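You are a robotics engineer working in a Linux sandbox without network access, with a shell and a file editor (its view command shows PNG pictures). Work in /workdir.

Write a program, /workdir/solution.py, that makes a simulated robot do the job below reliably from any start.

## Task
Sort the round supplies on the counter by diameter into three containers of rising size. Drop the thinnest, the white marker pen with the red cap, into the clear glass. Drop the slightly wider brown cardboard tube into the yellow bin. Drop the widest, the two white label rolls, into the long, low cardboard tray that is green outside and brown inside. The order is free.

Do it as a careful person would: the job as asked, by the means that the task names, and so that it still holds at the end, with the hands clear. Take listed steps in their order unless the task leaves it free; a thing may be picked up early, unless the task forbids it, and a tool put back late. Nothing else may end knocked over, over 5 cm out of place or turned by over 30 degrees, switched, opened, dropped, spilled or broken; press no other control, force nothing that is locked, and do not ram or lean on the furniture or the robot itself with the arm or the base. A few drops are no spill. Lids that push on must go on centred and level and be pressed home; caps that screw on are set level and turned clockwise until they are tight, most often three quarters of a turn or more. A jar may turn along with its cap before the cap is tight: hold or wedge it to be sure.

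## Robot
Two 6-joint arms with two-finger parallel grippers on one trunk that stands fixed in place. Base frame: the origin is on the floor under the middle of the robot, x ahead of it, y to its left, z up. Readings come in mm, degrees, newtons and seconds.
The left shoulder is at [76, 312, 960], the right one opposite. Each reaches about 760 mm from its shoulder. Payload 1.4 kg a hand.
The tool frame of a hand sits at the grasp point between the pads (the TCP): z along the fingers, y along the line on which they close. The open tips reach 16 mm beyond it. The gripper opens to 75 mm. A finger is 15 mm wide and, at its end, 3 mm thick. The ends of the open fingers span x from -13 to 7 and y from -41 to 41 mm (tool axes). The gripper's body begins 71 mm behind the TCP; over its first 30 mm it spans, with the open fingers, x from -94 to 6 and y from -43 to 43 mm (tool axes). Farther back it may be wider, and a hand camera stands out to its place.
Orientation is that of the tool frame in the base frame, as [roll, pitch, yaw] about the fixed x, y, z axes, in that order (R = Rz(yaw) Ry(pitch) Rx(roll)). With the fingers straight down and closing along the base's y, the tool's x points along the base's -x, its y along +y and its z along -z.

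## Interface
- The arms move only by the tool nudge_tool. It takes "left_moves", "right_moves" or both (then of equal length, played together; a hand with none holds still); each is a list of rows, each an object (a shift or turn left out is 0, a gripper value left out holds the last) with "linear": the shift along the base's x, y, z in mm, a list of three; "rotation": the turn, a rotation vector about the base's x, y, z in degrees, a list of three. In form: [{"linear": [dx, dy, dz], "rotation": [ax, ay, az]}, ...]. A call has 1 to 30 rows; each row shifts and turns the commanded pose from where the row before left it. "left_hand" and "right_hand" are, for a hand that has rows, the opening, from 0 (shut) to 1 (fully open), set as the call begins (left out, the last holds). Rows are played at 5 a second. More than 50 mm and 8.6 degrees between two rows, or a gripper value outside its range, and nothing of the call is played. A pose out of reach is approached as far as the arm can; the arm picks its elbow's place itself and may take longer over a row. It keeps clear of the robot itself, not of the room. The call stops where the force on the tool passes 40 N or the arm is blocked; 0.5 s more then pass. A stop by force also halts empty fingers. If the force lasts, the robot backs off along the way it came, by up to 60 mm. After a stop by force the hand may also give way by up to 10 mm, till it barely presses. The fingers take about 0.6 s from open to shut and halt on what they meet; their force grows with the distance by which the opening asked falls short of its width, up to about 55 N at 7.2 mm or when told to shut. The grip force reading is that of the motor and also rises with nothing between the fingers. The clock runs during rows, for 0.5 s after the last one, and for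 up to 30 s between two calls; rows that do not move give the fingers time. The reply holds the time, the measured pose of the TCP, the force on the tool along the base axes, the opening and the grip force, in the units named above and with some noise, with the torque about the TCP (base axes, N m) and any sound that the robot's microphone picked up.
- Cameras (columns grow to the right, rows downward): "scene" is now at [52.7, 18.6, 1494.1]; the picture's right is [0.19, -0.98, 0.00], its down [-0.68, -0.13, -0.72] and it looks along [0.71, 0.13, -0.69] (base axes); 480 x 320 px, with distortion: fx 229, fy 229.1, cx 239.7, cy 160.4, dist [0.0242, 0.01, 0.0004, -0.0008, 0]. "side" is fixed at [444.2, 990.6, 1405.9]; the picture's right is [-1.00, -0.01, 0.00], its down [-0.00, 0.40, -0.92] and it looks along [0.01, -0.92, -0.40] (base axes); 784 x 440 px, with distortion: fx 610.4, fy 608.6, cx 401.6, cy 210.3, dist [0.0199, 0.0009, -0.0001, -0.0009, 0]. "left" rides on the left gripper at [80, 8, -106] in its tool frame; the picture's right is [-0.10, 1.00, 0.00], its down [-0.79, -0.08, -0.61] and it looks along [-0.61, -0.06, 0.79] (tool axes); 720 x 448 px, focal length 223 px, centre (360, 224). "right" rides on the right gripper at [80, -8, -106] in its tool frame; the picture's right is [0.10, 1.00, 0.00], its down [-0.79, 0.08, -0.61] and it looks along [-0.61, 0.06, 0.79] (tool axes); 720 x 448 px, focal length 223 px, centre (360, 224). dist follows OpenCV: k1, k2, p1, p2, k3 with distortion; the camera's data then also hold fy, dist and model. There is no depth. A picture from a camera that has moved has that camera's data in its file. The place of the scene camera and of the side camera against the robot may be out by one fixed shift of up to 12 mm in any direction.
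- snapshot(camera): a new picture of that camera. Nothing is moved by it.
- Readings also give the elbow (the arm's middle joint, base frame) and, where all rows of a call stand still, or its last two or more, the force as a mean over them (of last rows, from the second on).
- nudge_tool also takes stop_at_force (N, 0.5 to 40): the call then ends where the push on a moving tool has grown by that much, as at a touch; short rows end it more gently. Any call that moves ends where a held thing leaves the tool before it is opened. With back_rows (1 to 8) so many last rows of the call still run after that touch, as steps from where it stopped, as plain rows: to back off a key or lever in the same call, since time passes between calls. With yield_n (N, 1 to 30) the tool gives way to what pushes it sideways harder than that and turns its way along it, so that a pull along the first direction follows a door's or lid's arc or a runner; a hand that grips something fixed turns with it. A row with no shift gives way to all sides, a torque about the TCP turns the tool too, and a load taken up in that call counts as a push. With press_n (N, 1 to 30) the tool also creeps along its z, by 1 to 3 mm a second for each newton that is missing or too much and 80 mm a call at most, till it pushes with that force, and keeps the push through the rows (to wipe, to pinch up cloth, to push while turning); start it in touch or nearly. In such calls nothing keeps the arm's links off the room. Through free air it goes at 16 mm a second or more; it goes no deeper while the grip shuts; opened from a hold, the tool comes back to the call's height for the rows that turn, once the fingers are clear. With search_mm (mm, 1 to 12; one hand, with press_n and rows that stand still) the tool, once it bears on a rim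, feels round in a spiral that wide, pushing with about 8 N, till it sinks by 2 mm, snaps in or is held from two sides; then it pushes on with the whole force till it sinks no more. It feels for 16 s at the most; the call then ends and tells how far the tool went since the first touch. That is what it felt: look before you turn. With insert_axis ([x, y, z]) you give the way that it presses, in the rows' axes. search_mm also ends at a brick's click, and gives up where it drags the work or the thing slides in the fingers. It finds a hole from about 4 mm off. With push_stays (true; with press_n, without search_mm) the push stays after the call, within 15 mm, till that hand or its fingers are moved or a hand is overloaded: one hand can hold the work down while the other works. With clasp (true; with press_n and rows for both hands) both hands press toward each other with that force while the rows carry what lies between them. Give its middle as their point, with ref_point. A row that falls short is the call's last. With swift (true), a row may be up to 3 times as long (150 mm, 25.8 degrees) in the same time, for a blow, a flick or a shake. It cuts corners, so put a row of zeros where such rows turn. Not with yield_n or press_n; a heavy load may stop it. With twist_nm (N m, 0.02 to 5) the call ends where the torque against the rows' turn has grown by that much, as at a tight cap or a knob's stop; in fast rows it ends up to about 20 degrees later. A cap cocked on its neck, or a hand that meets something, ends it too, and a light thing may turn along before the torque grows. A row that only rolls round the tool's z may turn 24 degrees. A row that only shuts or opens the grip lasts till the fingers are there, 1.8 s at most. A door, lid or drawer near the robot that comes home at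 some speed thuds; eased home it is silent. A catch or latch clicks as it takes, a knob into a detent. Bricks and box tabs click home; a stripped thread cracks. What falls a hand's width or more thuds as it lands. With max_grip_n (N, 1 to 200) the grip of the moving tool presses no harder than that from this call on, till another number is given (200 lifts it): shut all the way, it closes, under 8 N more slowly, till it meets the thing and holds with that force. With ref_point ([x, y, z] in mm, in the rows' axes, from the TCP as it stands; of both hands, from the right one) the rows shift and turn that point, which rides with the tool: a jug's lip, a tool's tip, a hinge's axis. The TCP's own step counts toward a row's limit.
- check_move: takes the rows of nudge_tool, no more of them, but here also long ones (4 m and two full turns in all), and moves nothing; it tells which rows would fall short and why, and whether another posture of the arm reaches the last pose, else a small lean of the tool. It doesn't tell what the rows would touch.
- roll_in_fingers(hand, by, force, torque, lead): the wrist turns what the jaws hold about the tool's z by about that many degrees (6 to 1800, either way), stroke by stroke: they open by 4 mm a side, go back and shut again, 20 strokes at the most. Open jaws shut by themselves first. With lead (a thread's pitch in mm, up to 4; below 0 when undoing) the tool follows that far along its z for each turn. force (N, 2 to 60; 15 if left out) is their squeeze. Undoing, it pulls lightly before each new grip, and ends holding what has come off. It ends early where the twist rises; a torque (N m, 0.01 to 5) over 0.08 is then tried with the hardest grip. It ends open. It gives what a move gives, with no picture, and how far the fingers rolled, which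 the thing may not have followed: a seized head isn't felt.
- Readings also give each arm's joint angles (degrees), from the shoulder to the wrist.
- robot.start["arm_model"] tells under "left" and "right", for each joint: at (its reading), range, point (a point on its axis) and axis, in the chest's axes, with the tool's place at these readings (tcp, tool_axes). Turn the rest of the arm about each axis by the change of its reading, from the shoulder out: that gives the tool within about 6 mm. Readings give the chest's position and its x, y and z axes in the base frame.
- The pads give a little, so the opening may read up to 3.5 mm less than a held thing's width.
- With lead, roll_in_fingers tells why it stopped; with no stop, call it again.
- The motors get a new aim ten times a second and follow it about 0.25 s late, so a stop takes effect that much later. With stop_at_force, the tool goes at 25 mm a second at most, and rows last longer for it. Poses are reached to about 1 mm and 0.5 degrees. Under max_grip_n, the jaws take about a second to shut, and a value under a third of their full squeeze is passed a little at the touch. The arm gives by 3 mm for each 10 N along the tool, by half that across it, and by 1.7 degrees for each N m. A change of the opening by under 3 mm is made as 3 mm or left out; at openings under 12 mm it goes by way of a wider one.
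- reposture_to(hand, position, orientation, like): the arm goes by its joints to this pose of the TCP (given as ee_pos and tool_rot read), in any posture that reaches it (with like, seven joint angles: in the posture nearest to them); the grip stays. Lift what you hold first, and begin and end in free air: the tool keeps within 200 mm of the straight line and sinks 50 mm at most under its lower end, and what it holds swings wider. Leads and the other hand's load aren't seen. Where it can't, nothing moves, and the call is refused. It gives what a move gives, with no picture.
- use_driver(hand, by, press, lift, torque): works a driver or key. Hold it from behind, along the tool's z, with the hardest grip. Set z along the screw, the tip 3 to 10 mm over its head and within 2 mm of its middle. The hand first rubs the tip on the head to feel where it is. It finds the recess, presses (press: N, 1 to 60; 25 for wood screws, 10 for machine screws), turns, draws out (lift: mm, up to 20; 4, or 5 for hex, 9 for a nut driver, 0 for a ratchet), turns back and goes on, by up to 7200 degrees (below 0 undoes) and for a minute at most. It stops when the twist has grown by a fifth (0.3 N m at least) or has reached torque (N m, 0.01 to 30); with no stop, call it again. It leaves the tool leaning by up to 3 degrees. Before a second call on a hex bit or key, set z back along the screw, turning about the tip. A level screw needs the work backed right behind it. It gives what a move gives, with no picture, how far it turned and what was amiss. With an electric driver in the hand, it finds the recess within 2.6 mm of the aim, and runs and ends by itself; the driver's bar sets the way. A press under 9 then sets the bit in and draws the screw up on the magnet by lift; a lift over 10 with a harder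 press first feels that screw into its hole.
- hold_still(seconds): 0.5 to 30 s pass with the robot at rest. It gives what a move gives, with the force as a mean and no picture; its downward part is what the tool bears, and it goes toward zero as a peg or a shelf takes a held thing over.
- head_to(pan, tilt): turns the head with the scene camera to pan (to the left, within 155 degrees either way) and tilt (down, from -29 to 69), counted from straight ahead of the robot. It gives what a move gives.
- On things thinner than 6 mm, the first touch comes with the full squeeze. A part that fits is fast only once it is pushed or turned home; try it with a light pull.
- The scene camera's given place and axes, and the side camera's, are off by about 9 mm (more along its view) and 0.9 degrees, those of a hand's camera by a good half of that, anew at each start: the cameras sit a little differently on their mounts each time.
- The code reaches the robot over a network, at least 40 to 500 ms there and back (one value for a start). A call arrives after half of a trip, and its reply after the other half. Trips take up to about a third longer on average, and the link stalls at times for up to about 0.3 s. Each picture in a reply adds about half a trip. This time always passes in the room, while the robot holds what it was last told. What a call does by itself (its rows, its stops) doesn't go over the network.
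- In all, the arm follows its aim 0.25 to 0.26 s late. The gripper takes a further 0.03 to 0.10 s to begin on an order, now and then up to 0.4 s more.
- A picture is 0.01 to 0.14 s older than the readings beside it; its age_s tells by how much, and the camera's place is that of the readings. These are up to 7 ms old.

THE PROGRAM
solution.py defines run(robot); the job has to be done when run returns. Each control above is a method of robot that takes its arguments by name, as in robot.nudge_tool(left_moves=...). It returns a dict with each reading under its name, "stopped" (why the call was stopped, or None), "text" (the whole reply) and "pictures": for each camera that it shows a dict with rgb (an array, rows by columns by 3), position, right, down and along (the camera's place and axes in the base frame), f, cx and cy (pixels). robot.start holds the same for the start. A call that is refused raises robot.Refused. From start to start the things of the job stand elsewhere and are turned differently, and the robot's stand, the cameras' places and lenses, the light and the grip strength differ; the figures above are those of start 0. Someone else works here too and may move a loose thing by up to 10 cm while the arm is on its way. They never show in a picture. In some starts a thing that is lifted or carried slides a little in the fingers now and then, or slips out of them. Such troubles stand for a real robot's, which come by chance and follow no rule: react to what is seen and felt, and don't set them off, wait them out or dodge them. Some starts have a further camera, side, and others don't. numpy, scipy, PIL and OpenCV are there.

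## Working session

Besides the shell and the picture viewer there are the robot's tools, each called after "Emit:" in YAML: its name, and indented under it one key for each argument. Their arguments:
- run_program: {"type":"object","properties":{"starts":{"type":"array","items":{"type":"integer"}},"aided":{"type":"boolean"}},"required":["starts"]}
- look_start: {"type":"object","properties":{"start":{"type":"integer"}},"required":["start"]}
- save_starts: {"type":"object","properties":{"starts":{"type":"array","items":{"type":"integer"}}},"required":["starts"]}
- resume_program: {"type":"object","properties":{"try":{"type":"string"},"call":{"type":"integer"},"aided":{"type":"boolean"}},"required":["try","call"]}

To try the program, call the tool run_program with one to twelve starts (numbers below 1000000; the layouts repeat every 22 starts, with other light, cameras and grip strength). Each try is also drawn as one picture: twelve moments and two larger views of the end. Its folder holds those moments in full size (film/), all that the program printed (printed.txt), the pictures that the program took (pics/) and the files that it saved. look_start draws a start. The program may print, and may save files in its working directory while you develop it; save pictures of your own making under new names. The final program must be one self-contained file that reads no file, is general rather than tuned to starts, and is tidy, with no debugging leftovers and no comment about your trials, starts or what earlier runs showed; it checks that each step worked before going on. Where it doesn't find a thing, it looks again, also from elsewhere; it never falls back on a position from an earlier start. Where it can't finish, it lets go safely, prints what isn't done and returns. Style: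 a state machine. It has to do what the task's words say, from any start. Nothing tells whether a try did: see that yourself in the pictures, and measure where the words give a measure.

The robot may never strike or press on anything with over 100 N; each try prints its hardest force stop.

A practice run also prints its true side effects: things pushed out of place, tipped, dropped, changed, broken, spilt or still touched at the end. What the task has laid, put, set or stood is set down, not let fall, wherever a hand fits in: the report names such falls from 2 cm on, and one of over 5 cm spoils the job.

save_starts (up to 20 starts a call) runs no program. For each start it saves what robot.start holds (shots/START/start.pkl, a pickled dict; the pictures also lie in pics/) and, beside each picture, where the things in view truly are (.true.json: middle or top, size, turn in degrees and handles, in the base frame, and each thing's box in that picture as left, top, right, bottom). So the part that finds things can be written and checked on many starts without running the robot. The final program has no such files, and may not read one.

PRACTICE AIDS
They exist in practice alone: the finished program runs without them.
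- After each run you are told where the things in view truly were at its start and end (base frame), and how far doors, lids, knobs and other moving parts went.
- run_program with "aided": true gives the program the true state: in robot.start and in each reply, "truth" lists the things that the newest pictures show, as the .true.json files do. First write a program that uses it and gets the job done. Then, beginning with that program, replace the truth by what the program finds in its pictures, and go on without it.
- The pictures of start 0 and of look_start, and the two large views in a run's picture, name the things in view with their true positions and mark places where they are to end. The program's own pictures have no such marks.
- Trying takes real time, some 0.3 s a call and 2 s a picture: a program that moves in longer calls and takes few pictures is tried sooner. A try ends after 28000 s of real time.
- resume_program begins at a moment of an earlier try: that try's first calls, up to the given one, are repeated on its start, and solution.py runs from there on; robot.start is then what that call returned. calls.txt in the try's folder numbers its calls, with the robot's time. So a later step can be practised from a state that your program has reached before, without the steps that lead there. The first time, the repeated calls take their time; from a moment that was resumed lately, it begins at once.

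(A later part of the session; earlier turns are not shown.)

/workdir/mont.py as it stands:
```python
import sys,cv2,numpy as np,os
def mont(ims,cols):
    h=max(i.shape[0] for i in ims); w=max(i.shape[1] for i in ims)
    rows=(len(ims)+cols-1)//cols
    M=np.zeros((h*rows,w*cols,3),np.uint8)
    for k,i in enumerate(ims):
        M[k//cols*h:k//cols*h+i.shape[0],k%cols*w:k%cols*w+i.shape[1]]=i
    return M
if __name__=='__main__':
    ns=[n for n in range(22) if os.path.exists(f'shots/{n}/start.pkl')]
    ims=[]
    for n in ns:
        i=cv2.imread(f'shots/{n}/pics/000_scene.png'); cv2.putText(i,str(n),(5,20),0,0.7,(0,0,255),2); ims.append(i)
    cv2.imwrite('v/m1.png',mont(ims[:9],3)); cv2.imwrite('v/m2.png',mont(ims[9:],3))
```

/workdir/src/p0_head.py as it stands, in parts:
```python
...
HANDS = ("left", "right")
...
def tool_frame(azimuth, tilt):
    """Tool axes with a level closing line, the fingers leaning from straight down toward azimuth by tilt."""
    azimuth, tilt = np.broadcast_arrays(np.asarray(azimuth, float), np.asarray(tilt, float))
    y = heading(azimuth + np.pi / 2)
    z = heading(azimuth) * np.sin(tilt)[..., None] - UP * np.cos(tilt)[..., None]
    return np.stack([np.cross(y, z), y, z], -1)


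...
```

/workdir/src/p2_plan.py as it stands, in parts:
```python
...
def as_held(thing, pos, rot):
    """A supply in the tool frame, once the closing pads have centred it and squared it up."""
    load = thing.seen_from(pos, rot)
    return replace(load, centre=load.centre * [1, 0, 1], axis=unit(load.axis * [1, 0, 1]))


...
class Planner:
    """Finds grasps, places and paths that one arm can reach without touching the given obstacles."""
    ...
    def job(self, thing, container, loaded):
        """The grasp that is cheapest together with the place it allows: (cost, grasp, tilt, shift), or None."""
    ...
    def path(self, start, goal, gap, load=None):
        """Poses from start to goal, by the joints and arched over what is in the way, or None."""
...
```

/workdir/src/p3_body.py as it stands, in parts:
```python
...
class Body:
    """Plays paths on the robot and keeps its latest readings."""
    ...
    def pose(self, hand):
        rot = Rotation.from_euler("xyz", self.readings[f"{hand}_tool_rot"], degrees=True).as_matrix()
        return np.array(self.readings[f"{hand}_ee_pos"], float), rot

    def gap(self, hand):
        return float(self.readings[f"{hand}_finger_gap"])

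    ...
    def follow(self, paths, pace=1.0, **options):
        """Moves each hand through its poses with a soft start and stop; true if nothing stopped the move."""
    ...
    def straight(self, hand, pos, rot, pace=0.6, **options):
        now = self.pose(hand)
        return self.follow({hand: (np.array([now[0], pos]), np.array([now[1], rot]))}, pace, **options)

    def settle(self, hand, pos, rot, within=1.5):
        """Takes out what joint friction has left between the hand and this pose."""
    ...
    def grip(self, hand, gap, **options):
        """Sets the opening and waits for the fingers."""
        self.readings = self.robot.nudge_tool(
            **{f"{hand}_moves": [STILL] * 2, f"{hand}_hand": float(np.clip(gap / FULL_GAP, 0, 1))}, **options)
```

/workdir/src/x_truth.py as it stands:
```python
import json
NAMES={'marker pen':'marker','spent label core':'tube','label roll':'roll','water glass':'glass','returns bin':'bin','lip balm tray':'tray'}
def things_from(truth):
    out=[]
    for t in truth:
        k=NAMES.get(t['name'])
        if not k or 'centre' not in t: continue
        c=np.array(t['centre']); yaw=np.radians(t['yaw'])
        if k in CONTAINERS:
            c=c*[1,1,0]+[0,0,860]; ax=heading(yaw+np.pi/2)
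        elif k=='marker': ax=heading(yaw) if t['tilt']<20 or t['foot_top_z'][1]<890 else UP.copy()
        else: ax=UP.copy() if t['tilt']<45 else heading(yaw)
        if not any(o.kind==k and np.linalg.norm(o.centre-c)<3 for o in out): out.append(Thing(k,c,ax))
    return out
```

```bash
cd /workdir && cat > src/x3.py <<'E'
def run(robot):
    B=Body(robot); rad=np.radians; LOG=[]
    np.set_printoptions(suppress=True,precision=1)
    def look(cams,tag):
        T=[]
        for c in cams:
            r=robot.snapshot(camera=c); T+=r['truth']
            LOG.append(dict(cam=c,tag=tag,truth=[t for t in r['truth']],pos=r['pictures'][c]['position'].tolist(),
                poses={h:[x.tolist() for x in B.pose(h)] for h in HANDS},gaps={h:B.gap(h) for h in HANDS}))
        json.dump(LOG,open('log.json','w'))
        return things_from(T)
    def show(tag,hand,kind=None):
        r=B.readings; p,R=B.pose(hand)
        t=[t for t in LOG[-1]['truth'] if NAMES.get(t['name'])==kind and 'centre' in t]
        t=min(t,key=lambda t:np.linalg.norm(t['centre']-p)) if t else None
        print(f"{r['time']:.0f} {tag} gap={B.gap(hand)} F={r[hand+'_wrist_force']}",
              (t['centre'],t['tilt'],(R.T@(t['centre']-p)).round(0).tolist()) if t else '',file=OUT,flush=True)
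    OUT=open('out.txt','w')
    B.follow({h:(np.array([B.pose(h)[0],B.pose(h)[0]*[1,1,0]+[0,0,985]]),np.array([B.pose(h)[1],tool_frame(0,rad(10))])) for h in HANDS},0.6)
    W=[]
    def travel(targets,load=None):
        return B.follow({h:Planner(B.arms[h],W).path(B.pose(h),t,B.gap(h),load) for h,t in targets.items()})
    for i,(x,y,z,t) in enumerate(((400,220,1045,20),(500,200,1090,32))):
        travel({h:(np.array([x,y*B.arms[h].side,z*1.0]),tool_frame(0,rad(t))) for h in HANDS})
        V=look(HANDS,f'V{i+1}')
        W=[w for w in W if not any(v.kind==w.kind and np.linalg.norm(v.centre-w.centre)<105 for v in V)]+V
    th=[w for w in W if w.kind=='marker'][0]; cont=[w for w in W if w.kind=='glass'][0]; W.remove(th); h='left'; k='marker'
    for attempt in range(2):
        P=Planner(B.arms[h],W); c,g,tilt,shift,pl=P.job(th,cont,P)
        print('JOB',np.degrees(tilt),shift,th.centre,file=OUT)
        B.grip(h,42)
        travel({h:(g.pos+g.way_out,g.rot),'right':(np.array([360,-430,1060.]),tool_frame(rad(-10),rad(25)))})
        V=look([h],'hover'); show('hover',h,k)
        m=[w for w in V if w.kind==k]
        if not m or np.linalg.norm(m[0].centre-th.centre)<3: break
        th=m[0]
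    B.straight(h,g.pos+g.way_out*0.35,g.rot); B.settle(h,g.pos+g.way_out*0.35,g.rot)
    look([h],'near'); show('near',h,k)
    B.straight(h,B.aim[h][0]-g.way_out*0.35,B.aim[h][1],0.3,stop_at_force=15); B.settle(h,g.pos,g.rot)
    look([h],'at'); show('at',h,k)
    B.grip(h,0,max_grip_n=25); show('gripped',h,k)
    load=as_held(th,g.pos,g.rot)
    B.straight(h,g.pos+g.way_out,g.rot)
    look([h],'lifted'); show('lifted',h,k)
    if B.gap(h)<8: return
    travel({h:(pl.pos+pl.way_out,pl.rot)},load)
    V=look([h,'scene'],'over'); show('over',h,k); show('over',h,'glass')
    c2=[w for w in V if w.kind=='glass']
    if c2 and np.linalg.norm(c2[0].centre-cont.centre)>3: print('glass moved',file=OUT); return
    B.straight(h,pl.pos+pl.way_out*0.5,pl.rot,0.4)
    look([h],'half'); show('half',h,k)
    B.straight(h,pl.pos,pl.rot,0.4); B.settle(h,pl.pos,pl.rot)
    look([h],'down'); show('down',h,k)
    B.grip(h,42)
    B.straight(h,pl.pos+pl.way_out*0.6,pl.rot)
    look([h],'out'); show('out',h,k)
    travel({h:(np.array([400,220,1085.]),tool_frame(0,rad(28)))})
    look([h],'end'); show('end',h,k)
E
cat src/p0_head.py src/p1_arm.py src/p2_plan.py src/p3_body.py src/x_truth.py src/x3.py > solution.py
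```

```text
(no output)
```

Emit:
run_program:
  starts: [1,2,4,5,6,7]
  aided: true

```text
start 1: the program ran to its end; ended at 46 s after 32 calls; force stops 0; side effects: none; picture: runs/009_start1/film.png
truly, at the start (base frame, mm): marker pen middle [507.0, 261.0, 869.0], turned 88.0 degrees; water glass middle [652.0, 257.0, 906.0], turned 25.0 degrees; spent label core middle [491.0, 99.0, 887.0], turned 132.0 degrees; returns bin middle [690.0, -10.0, 902.0], turned -90.0 degrees; label roll middle [527.0, -257.0, 887.0], turned -22.0 degrees; lip balm tray top [660.0, -280.0, 862.0], turned -90.0 degrees; label roll middle [508.0, -86.0, 887.0], turned -54.0 degrees; lip balm tray middle [660.0, -280.0, 890.0], turned -90.0 degrees; cash box key middle [772.0, -480.0, 946.0], turned to 0.0 degrees (shut 0.0, open 90.0); top supply chest drawer middle [794.0, -370.0, 744.0], slid to 0.0 (shut 0.0, open 615.0)
truly, at the end (base frame, mm): marker pen middle [649.0, 261.0, 940.0], turned 24.0 degrees; water glass middle [652.0, 257.0, 906.0], turned 25.0 degrees; spent label core middle [491.0, 99.0, 887.0], turned 132.0 degrees; returns bin middle [690.0, -10.0, 902.0], turned -90.0 degrees; label roll middle [527.0, -257.0, 887.0], turned -22.0 degrees; lip balm tray top [660.0, -280.0, 862.0], turned -90.0 degrees; label roll middle [508.0, -86.0, 887.0], turned -54.0 degrees; lip balm tray middle [660.0, -280.0, 890.0], turned -90.0 degrees; clear key middle [756.0, 200.0, 898.0], slid to -0.0 (shut 0.0, open 3.0); void key middle [756.0, 260.0, 898.0], slid to -0.0 (shut 0.0, open 3.0); price checker switch middle [756.0, 338.0, 899.0], turned to 12.0 degrees (shut -12.0, open 12.0); cash box key middle [772.0, -480.0, 946.0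], turned to 0.0 degrees (shut 0.0, open 90.0)
truly, parts that move: cash box key turns from 0 (shut) to 90 (open) degrees: 0 at the start, 0 to 0 on the way, 0 at the end; top supply chest drawer slides from 0 (shut) to 615 (open) mm: 0 at the start, 0 to 0 on the way, 0 at the end; clear key slides from 0 (shut) to 3 (open) mm: -0 at the start, -0 to -0 on the way, -0 at the end; void key slides from 0 (shut) to 3 (open) mm: -0 at the start, -0 to -0 on the way, -0 at the end; price checker switch turns from -12 (shut) to 12 (open) degrees: 12 at the start, 12 to 12 on the way, 12 at the end; print key slides from 0 (shut) to 3 (open) mm: -0 at the start, -0 to -0 on the way, -0 at the end; left counter cupboard door turns from 0 (shut) to 108 (open) degrees: 0 at the start, 0 to 0 on the way, 0 at the end

start 2: the program ran to its end; ended at 34 s after 21 calls; force stops 0; side effects: none; picture: runs/009_start2/film.png
truly, at the start (base frame, mm): marker pen middle [499.0, 400.0, 869.0], turned 165.0 degrees; water glass middle [538.0, 292.0, 906.0], turned -127.0 degrees; spent label core middle [385.0, 153.0, 887.0], turned -154.0 degrees; returns bin middle [590.0, 40.0, 902.0], turned -90.0 degrees; label roll middle [431.0, -102.0, 887.0], turned 81.0 degrees; lip balm tray top [560.0, -230.0, 862.0], turned -90.0 degrees; label roll middle [426.0, 7.0, 887.0], turned -168.0 degrees; lip balm tray middle [560.0, -230.0, 890.0], turned -90.0 degrees; cash box key middle [672.0, -430.0, 946.0], turned to 0.0 degrees (shut 0.0, open 90.0); top supply chest drawer middle [694.0, -320.0, 744.0], slid to 0.0 (shut 0.0, open 615.0); cash box middle [740.0, -430.0, 897.0], turned -90.0 degrees; cash box lid middle [737.0, -430.0, 950.0], turned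 to -0.0 degrees (shut 0.0, open 105.0); stock card middle [770.0, -230.0, 860.0], turned -90.0 degrees; second supply chest drawer middle [694.0, -320.0, 608.0], slid to 0.0 (shut 0.0, open 615.0); lemon swirl lid middle [700.0, 590.0, 883.0], turned -90.0 degrees; mint lip balm middle [700.0, 705.0, 877.0], turned -85.0 degrees
truly, at the end (base frame, mm): marker pen middle [504.0, 405.0, 869.0], turned 164.0 degrees; water glass middle [507.0, 243.0, 906.0], turned -128.0 degrees; spent label core middle [385.0, 153.0, 887.0], turned -154.0 degrees; returns bin middle [590.0, 40.0, 902.0], turned -90.0 degrees; label roll middle [431.0, -102.0, 887.0], turned 81.0 degrees; lip balm tray top [560.0, -230.0, 862.0], turned -90.0 degrees; label roll middle [426.0, 7.0, 887.0], turned -168.0 degrees; price checker switch middle [656.0, 388.0, 899.0], turned to 12.0 degrees (shut -12.0, open 12.0); void key middle [656.0, 310.0, 898.0], slid to -0.0 (shut 0.0, open 3.0); clear key middle [656.0, 250.0, 898.0], slid to -0.0 (shut 0.0, open 3.0); mint swirl lid middle [700.0, 515.0, 883.0], turned -90.0 degrees; mint lip balm tester middle [700.0, 515.0, 866.0], turned -90.0 degrees; lemon swirl lid middle [700.0, 590.0, 883.0], turned -90.0 degrees; lemon lip balm tester middle [700.0, 590.0, 866.0], turned -90.0 degrees; cash box key middle [672.0, -430.0, 946.0], turned to 0.0 degrees (shut 0.0, open 90.0); lip balm tray middle [560.0, -230.0, 890.0], turned -90.0 degrees
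truly, parts that move: cash box key turns from 0 (shut) to 90 (open) degrees: 0 at the start, 0 to 0 on the way, 0 at the end; top supply chest drawer slides from 0 (shut) to 615 (open) mm: 0 at the start, 0 to 0 on the way, 0 at the end; cash box lid turns from 0 (shut) to 105 (open) degrees: -0 at the start, -0 to -0 on the way, -0 at the end; second supply chest drawer slides from 0 (shut) to 615 (open) mm: 0 at the start, 0 to 0 on the way, 0 at the end; price checker switch turns from -12 (shut) to 12 (open) degrees: 12 at the start, 12 to 12 on the way, 12 at the end; clear key slides from 0 (shut) to 3 (open) mm: -0 at the start, -0 to -0 on the way, -0 at the end; void key slides from 0 (shut) to 3 (open) mm: -0 at the start, -0 to -0 on the way, -0 at the end; print key slides from 0 (shut) to 3 (open) mm: -0 at the start, -0 to -0 on the way, -0 at the end

start 4: the program ran to its end; ended at 53 s after 35 calls; force stops 0; side effects: none; picture: runs/009_start4/film.png
truly, at the start (base frame, mm): marker pen middle [588.0, 249.0, 869.0], turned 172.0 degrees; water glass middle [630.0, 146.0, 906.0], turned 163.0 degrees; spent label core middle [466.0, 98.0, 887.0], turned 35.0 degrees; returns bin middle [640.0, -10.0, 902.0], turned -90.0 degrees; label roll middle [460.0, -205.0, 887.0], turned -48.0 degrees; lip balm tray top [610.0, -280.0, 862.0], turned -90.0 degrees; label roll middle [490.0, -48.0, 887.0], turned 11.0 degrees; lip balm tray middle [610.0, -280.0, 890.0], turned -90.0 degrees; price checker switch middle [706.0, 338.0, 899.0], turned to 12.0 degrees (shut -12.0, open 12.0); void key middle [706.0, 260.0, 898.0], slid to -0.0 (shut 0.0, open 3.0); clear key middle [706.0, 200.0, 898.0], slid to -0.0 (shut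 0.0, open 3.0); cash box key middle [722.0, -480.0, 946.0], turned to 0.0 degrees (shut 0.0, open 90.0); top supply chest drawer middle [744.0, -370.0, 744.0], slid to 0.0 (shut 0.0, open 615.0); mint swirl lid middle [750.0, 465.0, 883.0], turned -90.0 degrees; mint lip balm tester middle [750.0, 465.0, 866.0], turned -90.0 degrees; left counter cupboard door middle [479.0, 349.0, 491.0], turned to 0.0 degrees (shut 0.0, open 108.0)
truly, at the end (base frame, mm): marker pen middle [612.0, 162.0, 938.0], turned 150.0 degrees; water glass middle [630.0, 146.0, 906.0], turned 163.0 degrees; spent label core middle [466.0, 98.0, 887.0], turned 35.0 degrees; returns bin middle [640.0, -10.0, 902.0], turned -90.0 degrees; label roll middle [460.0, -205.0, 887.0], turned -48.0 degrees; lip balm tray top [610.0, -280.0, 862.0], turned -90.0 degrees; label roll middle [490.0, -48.0, 887.0], turned 11.0 degrees; clear key middle [706.0, 200.0, 898.0], slid to -0.0 (shut 0.0, open 3.0); void key middle [706.0, 260.0, 898.0], slid to -0.0 (shut 0.0, open 3.0); lip balm tray middle [610.0, -280.0, 890.0], turned -90.0 degrees; price checker switch middle [706.0, 338.0, 899.0], turned to 12.0 degrees (shut -12.0, open 12.0); cash box key middle [722.0, -480.0, 946.0], turned to 0.0 degrees (shut 0.0, open 90.0); cash box lid middle [787.0, -480.0, 950.0], turned to -0.0 degrees (shut 0.0, open 105.0)
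truly, parts that move: price checker switch turns from -12 (shut) to 12 (open) degrees: 12 at the start, 12 to 12 on the way, 12 at the end; void key slides from 0 (shut) to 3 (open) mm: -0 at the start, -0 to -0 on the way, -0 at the end; clear key slides from 0 (shut) to 3 (open) mm: -0 at the start, -0 to -0 on the way, -0 at the end; cash box key turns from 0 (shut) to 90 (open) degrees: 0 at the start, 0 to 0 on the way, 0 at the end; top supply chest drawer slides from 0 (shut) to 615 (open) mm: 0 at the start, 0 to 0 on the way, 0 at the end; left counter cupboard door turns from 0 (shut) to 108 (open) degrees: 0 at the start, 0 to 0 on the way, 0 at the end; cash box lid turns from 0 (shut) to 105 (open) degrees: -0 at the start, -0 to -0 on the way, -0 at the end; print key slides from 0 (shut) to 3 (open) mm: -0 at the start, -0 to -0 on the way, -0 at the end

start 5: the program ran to its end; ended at 36 s after 23 calls; force stops 0; side effects: marker is still touched; picture: runs/009_start5/film.png
truly, at the start (base frame, mm): marker pen middle [510.0, 356.0, 869.0], turned -126.0 degrees; water glass middle [548.0, 224.0, 906.0], turned 175.0 degrees; spent label core middle [433.0, 19.0, 887.0], turned 168.0 degrees; returns bin middle [590.0, 40.0, 902.0], turned -90.0 degrees; label roll middle [409.0, -212.0, 887.0], turned -102.0 degrees; lip balm tray top [560.0, -230.0, 862.0], turned -90.0 degrees; label roll middle [416.0, -85.0, 887.0], turned 168.0 degrees; lip balm tray middle [560.0, -230.0, 890.0], turned -90.0 degrees; top supply chest drawer middle [694.0, -320.0, 744.0], slid to 0.0 (shut 0.0, open 615.0); price checker switch middle [656.0, 388.0, 899.0], turned to 12.0 degrees (shut -12.0, open 12.0); cash box middle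 [740.0, -430.0, 897.0], turned -90.0 degrees; cash box lid middle [737.0, -430.0, 950.0], turned to -0.0 degrees (shut 0.0, open 105.0); mint swirl lid middle [700.0, 515.0, 883.0], turned -90.0 degrees; mint lip balm tester middle [700.0, 515.0, 866.0], turned -90.0 degrees; lemon swirl lid middle [700.0, 590.0, 883.0], turned -90.0 degrees; lemon lip balm tester middle [700.0, 590.0, 866.0], turned -90.0 degrees
truly, at the end (base frame, mm): marker pen middle [567.0, 229.0, 1017.0], turned -177.0 degrees; water glass middle [561.0, 274.0, 906.0], turned 177.0 degrees; spent label core middle [433.0, 19.0, 887.0], turned 168.0 degrees; returns bin middle [590.0, 40.0, 902.0], turned -90.0 degrees; label roll middle [409.0, -212.0, 887.0], turned -102.0 degrees; lip balm tray top [560.0, -230.0, 862.0], turned -90.0 degrees; label roll middle [416.0, -85.0, 887.0], turned 168.0 degrees; clear key middle [656.0, 250.0, 898.0], slid to -0.0 (shut 0.0, open 3.0); void key middle [656.0, 310.0, 898.0], slid to -0.0 (shut 0.0, open 3.0); price checker switch middle [656.0, 388.0, 899.0], turned to 12.0 degrees (shut -12.0, open 12.0); print key middle [749.0, 15.0, 933.0], slid to -0.0 (shut 0.0, open 3.0); cash box key middle [672.0, -430.0, 946.0], turned to 0.0 degrees (shut 0.0, open 90.0); lip balm tray middle [560.0, -230.0, 890.0], turned -90.0 degrees; label printer middle [810.0, 50.0, 895.0], turned -90.0 degrees; label printer lid middle [848.0, 50.0, 950.0], turned to -0.0 degrees (shut 0.0, open 110.0); mint swirl lid middle [700.0, 515.0, 883.0], turned -90.0 degrees
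truly, parts that move: top supply chest drawer slides from 0 (shut) to 615 (open) mm: 0 at the start, 0 to 0 on the way, 0 at the end; price checker switch turns from -12 (shut) to 12 (open) degrees: 12 at the start, 12 to 12 on the way, 12 at the end; cash box lid turns from 0 (shut) to 105 (open) degrees: -0 at the start, -0 to -0 on the way, -0 at the end; clear key slides from 0 (shut) to 3 (open) mm: -0 at the start, -0 to -0 on the way, -0 at the end; void key slides from 0 (shut) to 3 (open) mm: -0 at the start, -0 to -0 on the way, -0 at the end; print key slides from 0 (shut) to 3 (open) mm: -0 at the start, -0 to -0 on the way, -0 at the end; cash box key turns from 0 (shut) to 90 (open) degrees: 0 at the start, 0 to 0 on the way, 0 at the end; label printer lid turns from 0 (shut) to 110 (open) degrees: -0 at the start, -0 to -0 on the way, -0 at the end

start 6: the program ran to its end; ended at 56 s after 36 calls; force stops 0; side effects: none; picture: runs/009_start6/film.png
truly, at the start (base frame, mm): marker pen middle [474.0, 215.0, 869.0], turned -68.0 degrees; water glass middle [580.0, 205.0, 906.0], turned -175.0 degrees; spent label core middle [499.0, -15.0, 887.0], turned -94.0 degrees; returns bin middle [619.0, -1.0, 902.0], turned 177.0 degrees; label roll middle [445.0, -245.0, 887.0], turned 84.0 degrees; lip balm tray top [610.0, -280.0, 862.0], turned -90.0 degrees; label roll middle [461.0, -115.0, 887.0], turned 43.0 degrees; price checker switch middle [706.0, 338.0, 899.0], turned to 12.0 degrees (shut -12.0, open 12.0); void key middle [706.0, 260.0, 898.0], slid to -0.0 (shut 0.0, open 3.0); lip balm tray middle [610.0, -280.0, 890.0], turned -90.0 degrees; clear key middle [706.0, 200.0, 898.0], slid to -0.0 (shut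 0.0, open 3.0); mint swirl lid middle [750.0, 465.0, 883.0], turned -90.0 degrees; mint lip balm tester middle [750.0, 465.0, 866.0], turned -90.0 degrees; left counter cupboard door middle [479.0, 349.0, 491.0], turned to 0.0 degrees (shut 0.0, open 108.0); lemon swirl lid middle [750.0, 540.0, 883.0], turned -90.0 degrees; lemon lip balm tester middle [750.0, 540.0, 866.0], turned -90.0 degrees
truly, at the end (base frame, mm): marker pen middle [583.0, 215.0, 940.0], turned -128.0 degrees; water glass middle [580.0, 205.0, 906.0], turned -175.0 degrees; spent label core middle [499.0, -15.0, 887.0], turned -94.0 degrees; returns bin middle [619.0, -1.0, 902.0], turned 177.0 degrees; label roll middle [445.0, -245.0, 887.0], turned 84.0 degrees; lip balm tray top [610.0, -280.0, 862.0], turned -90.0 degrees; label roll middle [461.0, -115.0, 887.0], turned 43.0 degrees; lip balm tray middle [610.0, -280.0, 890.0], turned -90.0 degrees; clear key middle [706.0, 200.0, 898.0], slid to -0.0 (shut 0.0, open 3.0); void key middle [706.0, 260.0, 898.0], slid to -0.0 (shut 0.0, open 3.0); price checker switch middle [706.0, 338.0, 899.0], turned to 12.0 degrees (shut -12.0, open 12.0); cash box key middle [722.0, -480.0, 946.0], turned to 0.0 degrees (shut 0.0, open 90.0); cash box lid middle [787.0, -480.0, 950.0], turned to -0.0 degrees (shut 0.0, open 105.0)
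truly, parts that move: price checker switch turns from -12 (shut) to 12 (open) degrees: 12 at the start, 12 to 12 on the way, 12 at the end; void key slides from 0 (shut) to 3 (open) mm: -0 at the start, -0 to -0 on the way, -0 at the end; clear key slides from 0 (shut) to 3 (open) mm: -0 at the start, -0 to -0 on the way, -0 at the end; left counter cupboard door turns from 0 (shut) to 108 (open) degrees: 0 at the start, 0 to 0 on the way, 0 at the end; cash box key turns from 0 (shut) to 90 (open) degrees: 0 at the start, 0 to 0 on the way, 0 at the end; print key slides from 0 (shut) to 3 (open) mm: -0 at the start, -0 to -0 on the way, -0 at the end; cash box lid turns from 0 (shut) to 105 (open) degrees: -0 at the start, -0 to -0 on the way, -0 at the end

start 7: the program ran to its end; ended at 49 s after 29 calls; force stops 0; side effects: none; picture: runs/009_start7/film.png
truly, at the start (base frame, mm): marker pen middle [405.0, 196.0, 869.0], turned 129.0 degrees; water glass middle [592.0, 205.0, 906.0], turned -172.0 degrees; spent label core middle [491.0, 105.0, 887.0], turned 147.0 degrees; returns bin middle [590.0, -60.0, 902.0], turned -90.0 degrees; label roll middle [418.0, -257.0, 887.0], turned -107.0 degrees; lip balm tray top [560.0, -330.0, 862.0], turned -90.0 degrees; label roll middle [420.0, -73.0, 887.0], turned 114.0 degrees; lip balm tray middle [560.0, -330.0, 890.0], turned -90.0 degrees; price checker switch middle [656.0, 288.0, 899.0], turned to 12.0 degrees (shut -12.0, open 12.0); void key middle [656.0, 210.0, 898.0], slid to -0.0 (shut 0.0, open 3.0); clear key middle [656.0, 150.0, 898.0], slid to -0.0 (shut 0.0, open 3.0); mint swirl lid middle [700.0, 415.0, 883.0], turned -90.0 degrees; lemon swirl lid middle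 [700.0, 490.0, 883.0], turned -90.0 degrees; lemon lip balm tester middle [700.0, 490.0, 866.0], turned -90.0 degrees; left counter cupboard door middle [429.0, 299.0, 491.0], turned to 0.0 degrees (shut 0.0, open 108.0); mint lip balm middle [700.0, 605.0, 877.0], turned -85.0 degrees
truly, at the end (base frame, mm): marker pen middle [600.0, 214.0, 932.0], turned -115.0 degrees; water glass middle [592.0, 205.0, 906.0], turned -172.0 degrees; spent label core middle [491.0, 105.0, 887.0], turned 147.0 degrees; returns bin middle [590.0, -60.0, 902.0], turned -90.0 degrees; label roll middle [418.0, -257.0, 887.0], turned -107.0 degrees; lip balm tray top [560.0, -330.0, 862.0], turned -90.0 degrees; label roll middle [420.0, -73.0, 887.0], turned 114.0 degrees; lip balm tray middle [560.0, -330.0, 890.0], turned -90.0 degrees; void key middle [656.0, 210.0, 898.0], slid to -0.0 (shut 0.0, open 3.0); clear key middle [656.0, 150.0, 898.0], slid to -0.0 (shut 0.0, open 3.0); price checker switch middle [656.0, 288.0, 899.0], turned to 12.0 degrees (shut -12.0, open 12.0); cash box key middle [672.0, -530.0, 946.0], turned to 0.0 degrees (shut 0.0, open 90.0); cash box lid middle [737.0, -530.0, 950.0], turned to -0.0 degrees (shut 0.0, open 105.0); mint swirl lid middle [700.0, 415.0, 883.0], turned -90.0 degrees; mint lip balm tester middle [700.0, 415.0, 866.0], turned -90.0 degrees; cash box middle [740.0, -530.0, 897.0], turned -90.0 degrees
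truly, parts that move: price checker switch turns from -12 (shut) to 12 (open) degrees: 12 at the start, 12 to 12 on the way, 12 at the end; void key slides from 0 (shut) to 3 (open) mm: -0 at the start, -0 to -0 on the way, -0 at the end; clear key slides from 0 (shut) to 3 (open) mm: -0 at the start, -0 to -0 on the way, -0 at the end; left counter cupboard door turns from 0 (shut) to 108 (open) degrees: 0 at the start, 0 to 0 on the way, 0 at the end; cash box key turns from 0 (shut) to 90 (open) degrees: 0 at the start, 0 to 0 on the way, 0 at the end; print key slides from 0 (shut) to 3 (open) mm: -0 at the start, -0 to -0 on the way, -0 at the end; cash box lid turns from 0 (shut) to 105 (open) degrees: -0 at the start, -0 to -0 on the way, -0 at the end
```

```bash
cd /workdir; for s in 1 2 4 5 6 7; do echo == $s; cat runs/009_start$s/out.txt; cat runs/009_start$s/printed.txt; done
```

```text
== 1
JOB -25.0 33.0 [507. 261. 869.]
16 hover gap=42.0 F=[0.2, 0.6, 0.5] ([507.0, 261.0, 869.0], 0, [-58.0, 1.0, 66.0])
19 near gap=42.0 F=[-1.3, -1.2, 0.2] ([507.0, 261.0, 869.0], 0, [-1.0, 0.0, 38.0])
23 at gap=42.0 F=[-2.9, -2.6, 0.8] ([507.0, 261.0, 869.0], 0, [29.0, 0.0, 26.0])
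26 gripped gap=19.5 F=[-1.6, -0.8, 1.2] ([507.0, 261.0, 869.0], 0, [29.0, -1.0, 26.0])
28 lifted gap=19.5 F=[-0.5, 0.2, -2.6] ([500.0, 202.0, 928.0], 1, [28.0, 3.0, 25.0])
33 over gap=19.5 F=[4.9, -2.0, 1.0] ([650.0, 259.0, 1042.0], 88, [25.0, 2.0, 20.0])
33 over gap=19.5 F=[4.9, -2.0, 1.0] ([652.0, 257.0, 906.0], 0, [145.0, 1.0, 82.0])
36 half gap=19.5 F=[4.5, -0.2, 1.1] ([648.0, 258.0, 997.0], 88, [25.0, 1.0, 19.0])
40 down gap=19.5 F=[0.2, -0.2, 1.4] ([649.0, 258.0, 957.0], 90, [24.0, 1.0, 18.0])
43 out gap=42.6 F=[0.8, 1.6, -2.3] ([649.0, 261.0, 940.0], 90, [82.0, 4.0, 46.0])
46 end gap=42.6 F=[-0.6, 0.9, -2.4] ([649.0, 261.0, 940.0], 90, [-154.0, 40.0, 239.0])
== 2
JOB 40.0 -33.0 [499. 400. 869.]
15 hover gap=42.1 F=[4.0, 0.2, 1.8] ([499.0, 400.0, 869.0], 0, [16.0, 0.0, 85.0])
19 near gap=42.1 F=[-0.2, -1.4, 2.0] ([499.0, 400.0, 869.0], 0, [-9.0, 0.0, 53.0])
28 at gap=42.1 F=[-2.1, -0.7, -0.4] ([499.0, 400.0, 869.0], 0, [-26.0, 0.0, 33.0])
31 gripped gap=0.0 F=[-0.4, -0.4, 0.3] ([499.0, 400.0, 869.0], 0, [-17.0, -2.0, 35.0])
33 lifted gap=0.0 F=[0.4, 0.1, -2.4] ([504.0, 405.0, 869.0], 18, [16.0, 7.0, 86.0])
== 4
JOB 35.0 -33.0 [588. 249. 869.]
12 hover gap=42.0 F=[3.8, -1.4, 0.5] ([588.0, 249.0, 869.0], 0, [12.0, -0.0, 88.0])
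20 near gap=42.0 F=[1.0, -0.3, 0.5] ([588.0, 249.0, 869.0], 0, [-15.0, -0.0, 49.0])
22 at gap=42.0 F=[-0.1, -0.1, 2.4] ([588.0, 249.0, 869.0], 0, [-26.0, -1.0, 31.0])
25 gripped gap=19.3 F=[-3.0, 0.0, 1.5] ([588.0, 249.0, 869.0], 0, [-25.0, -2.0, 30.0])
27 lifted gap=19.3 F=[-0.6, 0.4, -2.1] ([584.0, 252.0, 925.0], 2, [-26.0, 1.0, 30.0])
32 over gap=19.3 F=[-3.4, -1.1, -1.7] ([602.0, 149.0, 1034.0], 91, [-29.0, 2.0, 29.0])
32 over gap=19.3 F=[-3.4, -1.1, -1.7] ([630.0, 146.0, 906.0], 0, [-133.0, 2.0, 108.0])
35 half gap=19.3 F=[1.7, 0.1, 1.1] ([612.0, 150.0, 998.0], 91, [-29.0, 1.0, 29.0])
43 down gap=19.3 F=[-5.5, -1.8, -1.7] ([621.0, 149.0, 950.0], 92, [-29.0, 1.0, 29.0])
48 out gap=42.3 F=[1.2, -0.3, -1.2] ([612.0, 162.0, 938.0], 107, [-86.0, 8.0, 50.0])
53 end gap=42.3 F=[2.7, -0.7, 1.9] ([612.0, 162.0, 938.0], 107, [-117.0, -58.0, 226.0])
== 5
JOB 10.0 33.0 [510. 356. 869.]
16 hover gap=42.0 F=[2.7, -0.4, 0.9] ([510.0, 356.0, 869.0], 0, [-20.0, -1.0, 78.0])
21 near gap=42.0 F=[-4.3, -1.4, -1.3] ([510.0, 356.0, 869.0], 0, [15.0, 1.0, 31.0])
26 at gap=42.0 F=[-6.2, -1.4, -0.8] ([510.0, 356.0, 869.0], 0, [33.0, 0.0, 4.0])
28 gripped gap=15.9 F=[5.9, 0.8, 3.2] ([510.0, 356.0, 869.0], 0, [34.0, 2.0, 4.0])
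30 lifted gap=15.9 F=[7.4, 0.0, 1.2] ([474.0, 309.0, 928.0], 1, [31.0, 1.0, 5.0])
36 over gap=15.9 F=[4.1, 0.1, -0.3] ([567.0, 229.0, 1017.0], 80, [46.0, 3.0, 9.0])
36 over gap=15.9 F=[4.1, 0.1, -0.3] ([561.0, 274.0, 906.0], 0, [156.0, 48.0, -2.0])
glass moved
== 6
JOB -40.0 33.0 [474. 215. 869.]
16 hover gap=42.0 F=[3.3, 0.6, 1.0] ([474.0, 215.0, 869.0], 0, [-17.0, -1.0, 84.0])
20 near gap=42.0 F=[0.5, -0.3, 1.6] ([474.0, 215.0, 869.0], 0, [9.0, 0.0, 53.0])
28 at gap=41.7 F=[-3.7, -0.2, 8.2] ([474.0, 215.0, 869.0], 0, [22.0, 1.0, 36.0])
30 gripped gap=16.2 F=[-3.3, -0.4, 6.8] ([474.0, 215.0, 869.0], 0, [22.0, 6.0, 35.0])
32 lifted gap=16.2 F=[1.9, 0.4, -0.8] ([469.0, 215.0, 927.0], 4, [18.0, 3.0, 38.0])
38 over gap=16.2 F=[5.0, -0.3, 3.0] ([582.0, 211.0, 1033.0], 89, [27.0, 5.0, 38.0])
38 over gap=16.2 F=[5.0, -0.3, 3.0] ([580.0, 205.0, 906.0], 0, [124.0, -0.0, 120.0])
41 half gap=16.2 F=[5.6, -0.3, 1.3] ([582.0, 211.0, 984.0], 89, [27.0, 6.0, 38.0])
49 down gap=16.2 F=[3.3, -1.0, 0.1] ([582.0, 211.0, 942.0], 90, [27.0, 6.0, 38.0])
52 out gap=42.0 F=[-3.8, 1.6, -3.1] ([584.0, 215.0, 940.0], 89, [74.0, 9.0, 79.0])
55 end gap=42.0 F=[2.7, 0.1, 1.7] ([581.0, 213.0, 940.0], 91, [-90.0, -10.0, 209.0])
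== 7
JOB 0.0 33.0 [405. 196. 869.]
17 hover gap=42.1 F=[0.9, -1.3, 1.6] ([405.0, 196.0, 869.0], 0, [11.0, -1.0, 77.0])
20 near gap=42.1 F=[-0.9, 0.8, 1.4] ([405.0, 196.0, 869.0], 0, [25.0, -1.0, 34.0])
22 at gap=42.1 F=[-0.1, 1.1, 1.0] ([405.0, 196.0, 869.0], 0, [33.0, -0.0, 10.0])
26 gripped gap=16.0 F=[-3.2, 0.4, 0.0] ([405.0, 196.0, 869.0], 0, [33.0, 0.0, 8.0])
29 lifted gap=16.0 F=[-0.4, -0.7, -3.2] ([387.0, 211.0, 929.0], 2, [32.0, -2.0, 8.0])
34 over gap=16.0 F=[2.8, -1.9, -0.7] ([577.0, 202.0, 1048.0], 89, [22.0, -1.0, -6.0])
34 over gap=16.0 F=[2.8, -1.9, -0.7] ([592.0, 205.0, 906.0], 0, [163.0, 2.0, 10.0])
37 half gap=16.0 F=[-0.4, 0.5, 2.4] ([577.0, 203.0, 1009.0], 90, [20.0, -0.0, -6.0])
40 down gap=16.0 F=[0.4, 0.1, 2.3] ([577.0, 204.0, 960.0], 90, [21.0, 0.0, -6.0])
44 out gap=42.1 F=[-0.3, 0.7, -3.0] ([600.0, 214.0, 932.0], 57, [94.0, 10.0, 20.0])
48 end gap=42.1 F=[1.4, 0.7, -1.5] ([600.0, 214.0, 932.0], 57, [-110.0, -9.0, 220.0])
```

View /workdir/runs/009_start2/film.png

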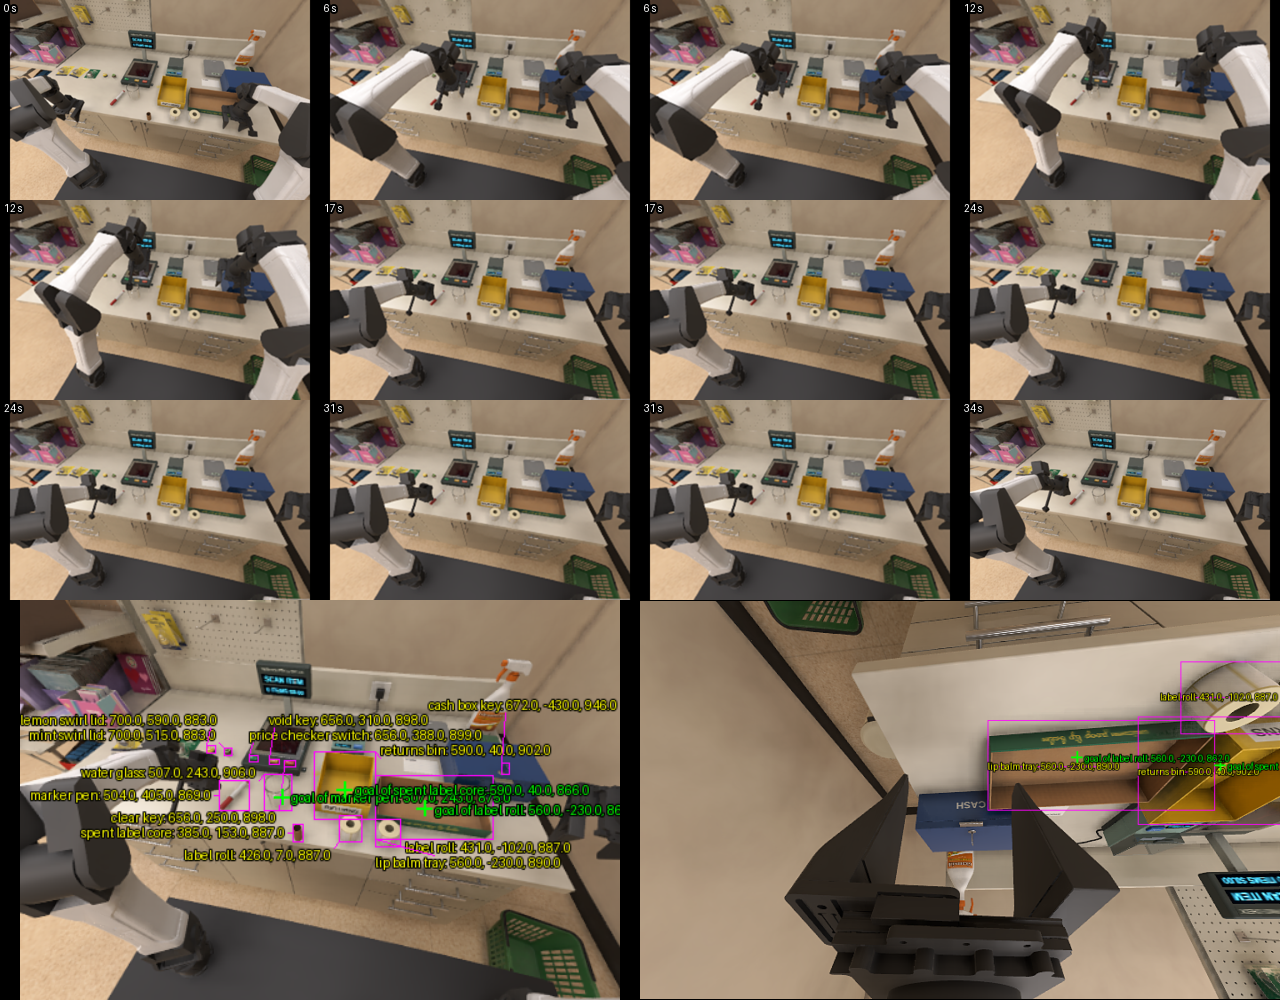

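```bash
cd /workdir && cut -c1-420 runs/009_start2/calls.txt | tail -14; ls runs/009_start2/pics/*.png; python3 -c "
from mont import *
import glob
ims=[]
for s in (2,6):
    fs=sorted(glob.glob(f'runs/009_start{s}/pics/*_left.png'))[3:6]
    ims+=[cv2.imread(f) for f in fs]
cv2.imwrite('v/a.png',mont([ims[i] for i in (0,3,1,4,2,5)],2))
"
```

```text
8 11.6 s nudge_tool
9 14.6 s nudge_tool
10 14.8 s snapshot
11 16.9 s nudge_tool
12 18.8 s nudge_tool
13 18.9 s snapshot
14 21.3 s nudge_tool
15 23.8 s nudge_tool
16 26.3 s nudge_tool
17 28.0 s nudge_tool
18 28.2 s snapshot
19 31.0 s nudge_tool
20 33.3 s nudge_tool
21 33.5 s snapshot
runs/009_start2/pics/000_left.png
runs/009_start2/pics/000_right.png
runs/009_start2/pics/000_scene.png
runs/009_start2/pics/000_side.png
runs/009_start2/pics/004_left.png
runs/009_start2/pics/005_right.png
runs/009_start2/pics/007_left.png
runs/009_start2/pics/008_right.png
runs/009_start2/pics/012_left.png
runs/009_start2/pics/016_left.png
runs/009_start2/pics/022_left.png
runs/009_start2/pics/026_left.png
```

View /workdir/v/a.png

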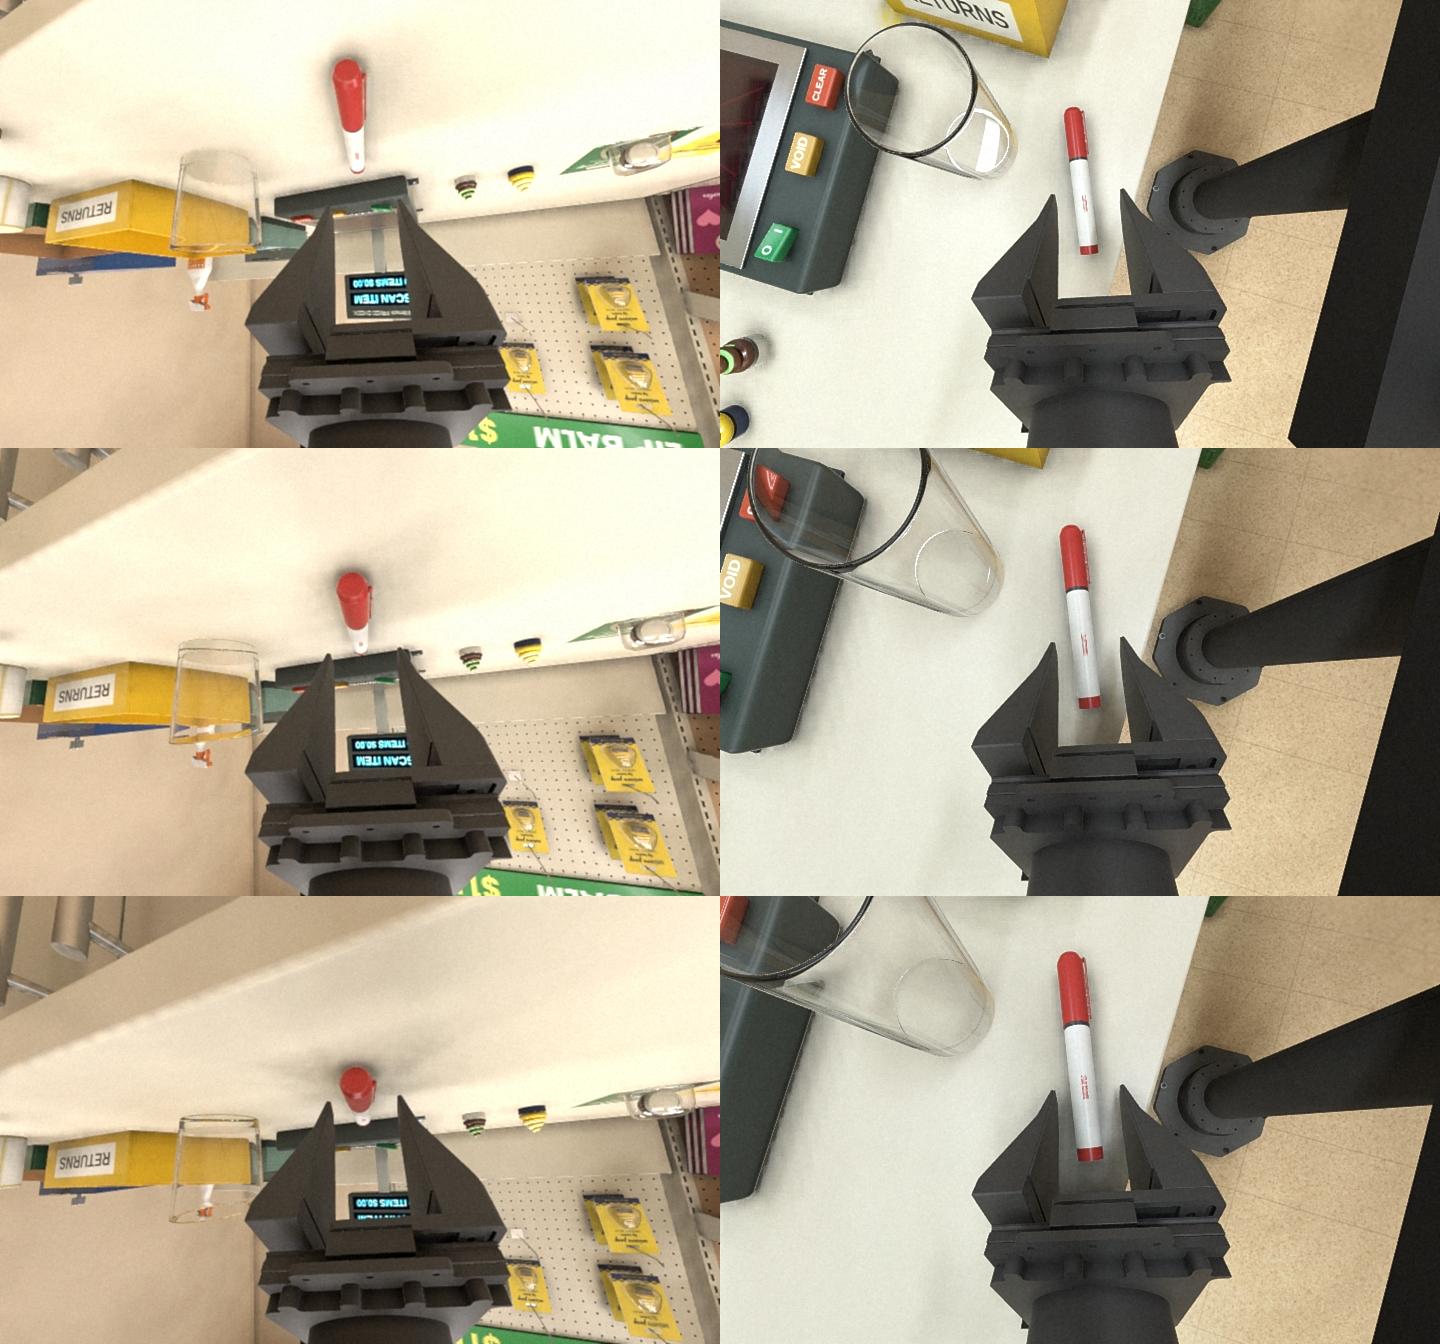

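```bash
cd /workdir && python3 -c "
from mont import *
import glob
ims=[]
for s in (1,6,7):
    ims+=[cv2.imread(f'runs/009_start{s}/pics/'+n+'.png')[:300] for n in ('004_left','005_right','007_left','008_right')]
cv2.imwrite('v/a.png',mont(ims,2))
"
```

```text
[ WARN:0@0.053] global loadsave.cpp:275 findDecoder imread_('runs/009_start6/pics/004_left.png'): can't open/read file: check file path/integrity
Traceback (most recent call last):
  File "<string>", line 6, in <module>
    ims+=[cv2.imread(f'runs/009_start{s}/pics/'+n+'.png')[:300] for n in ('004_left','005_right','007_left','008_right')]
          ~~~~~~~~~~~~~~~~~~~~~~~~~~~~~~~~~~~~~~~~~~~~~~~^^^^^^
TypeError: 'NoneType' object is not subscriptable
```

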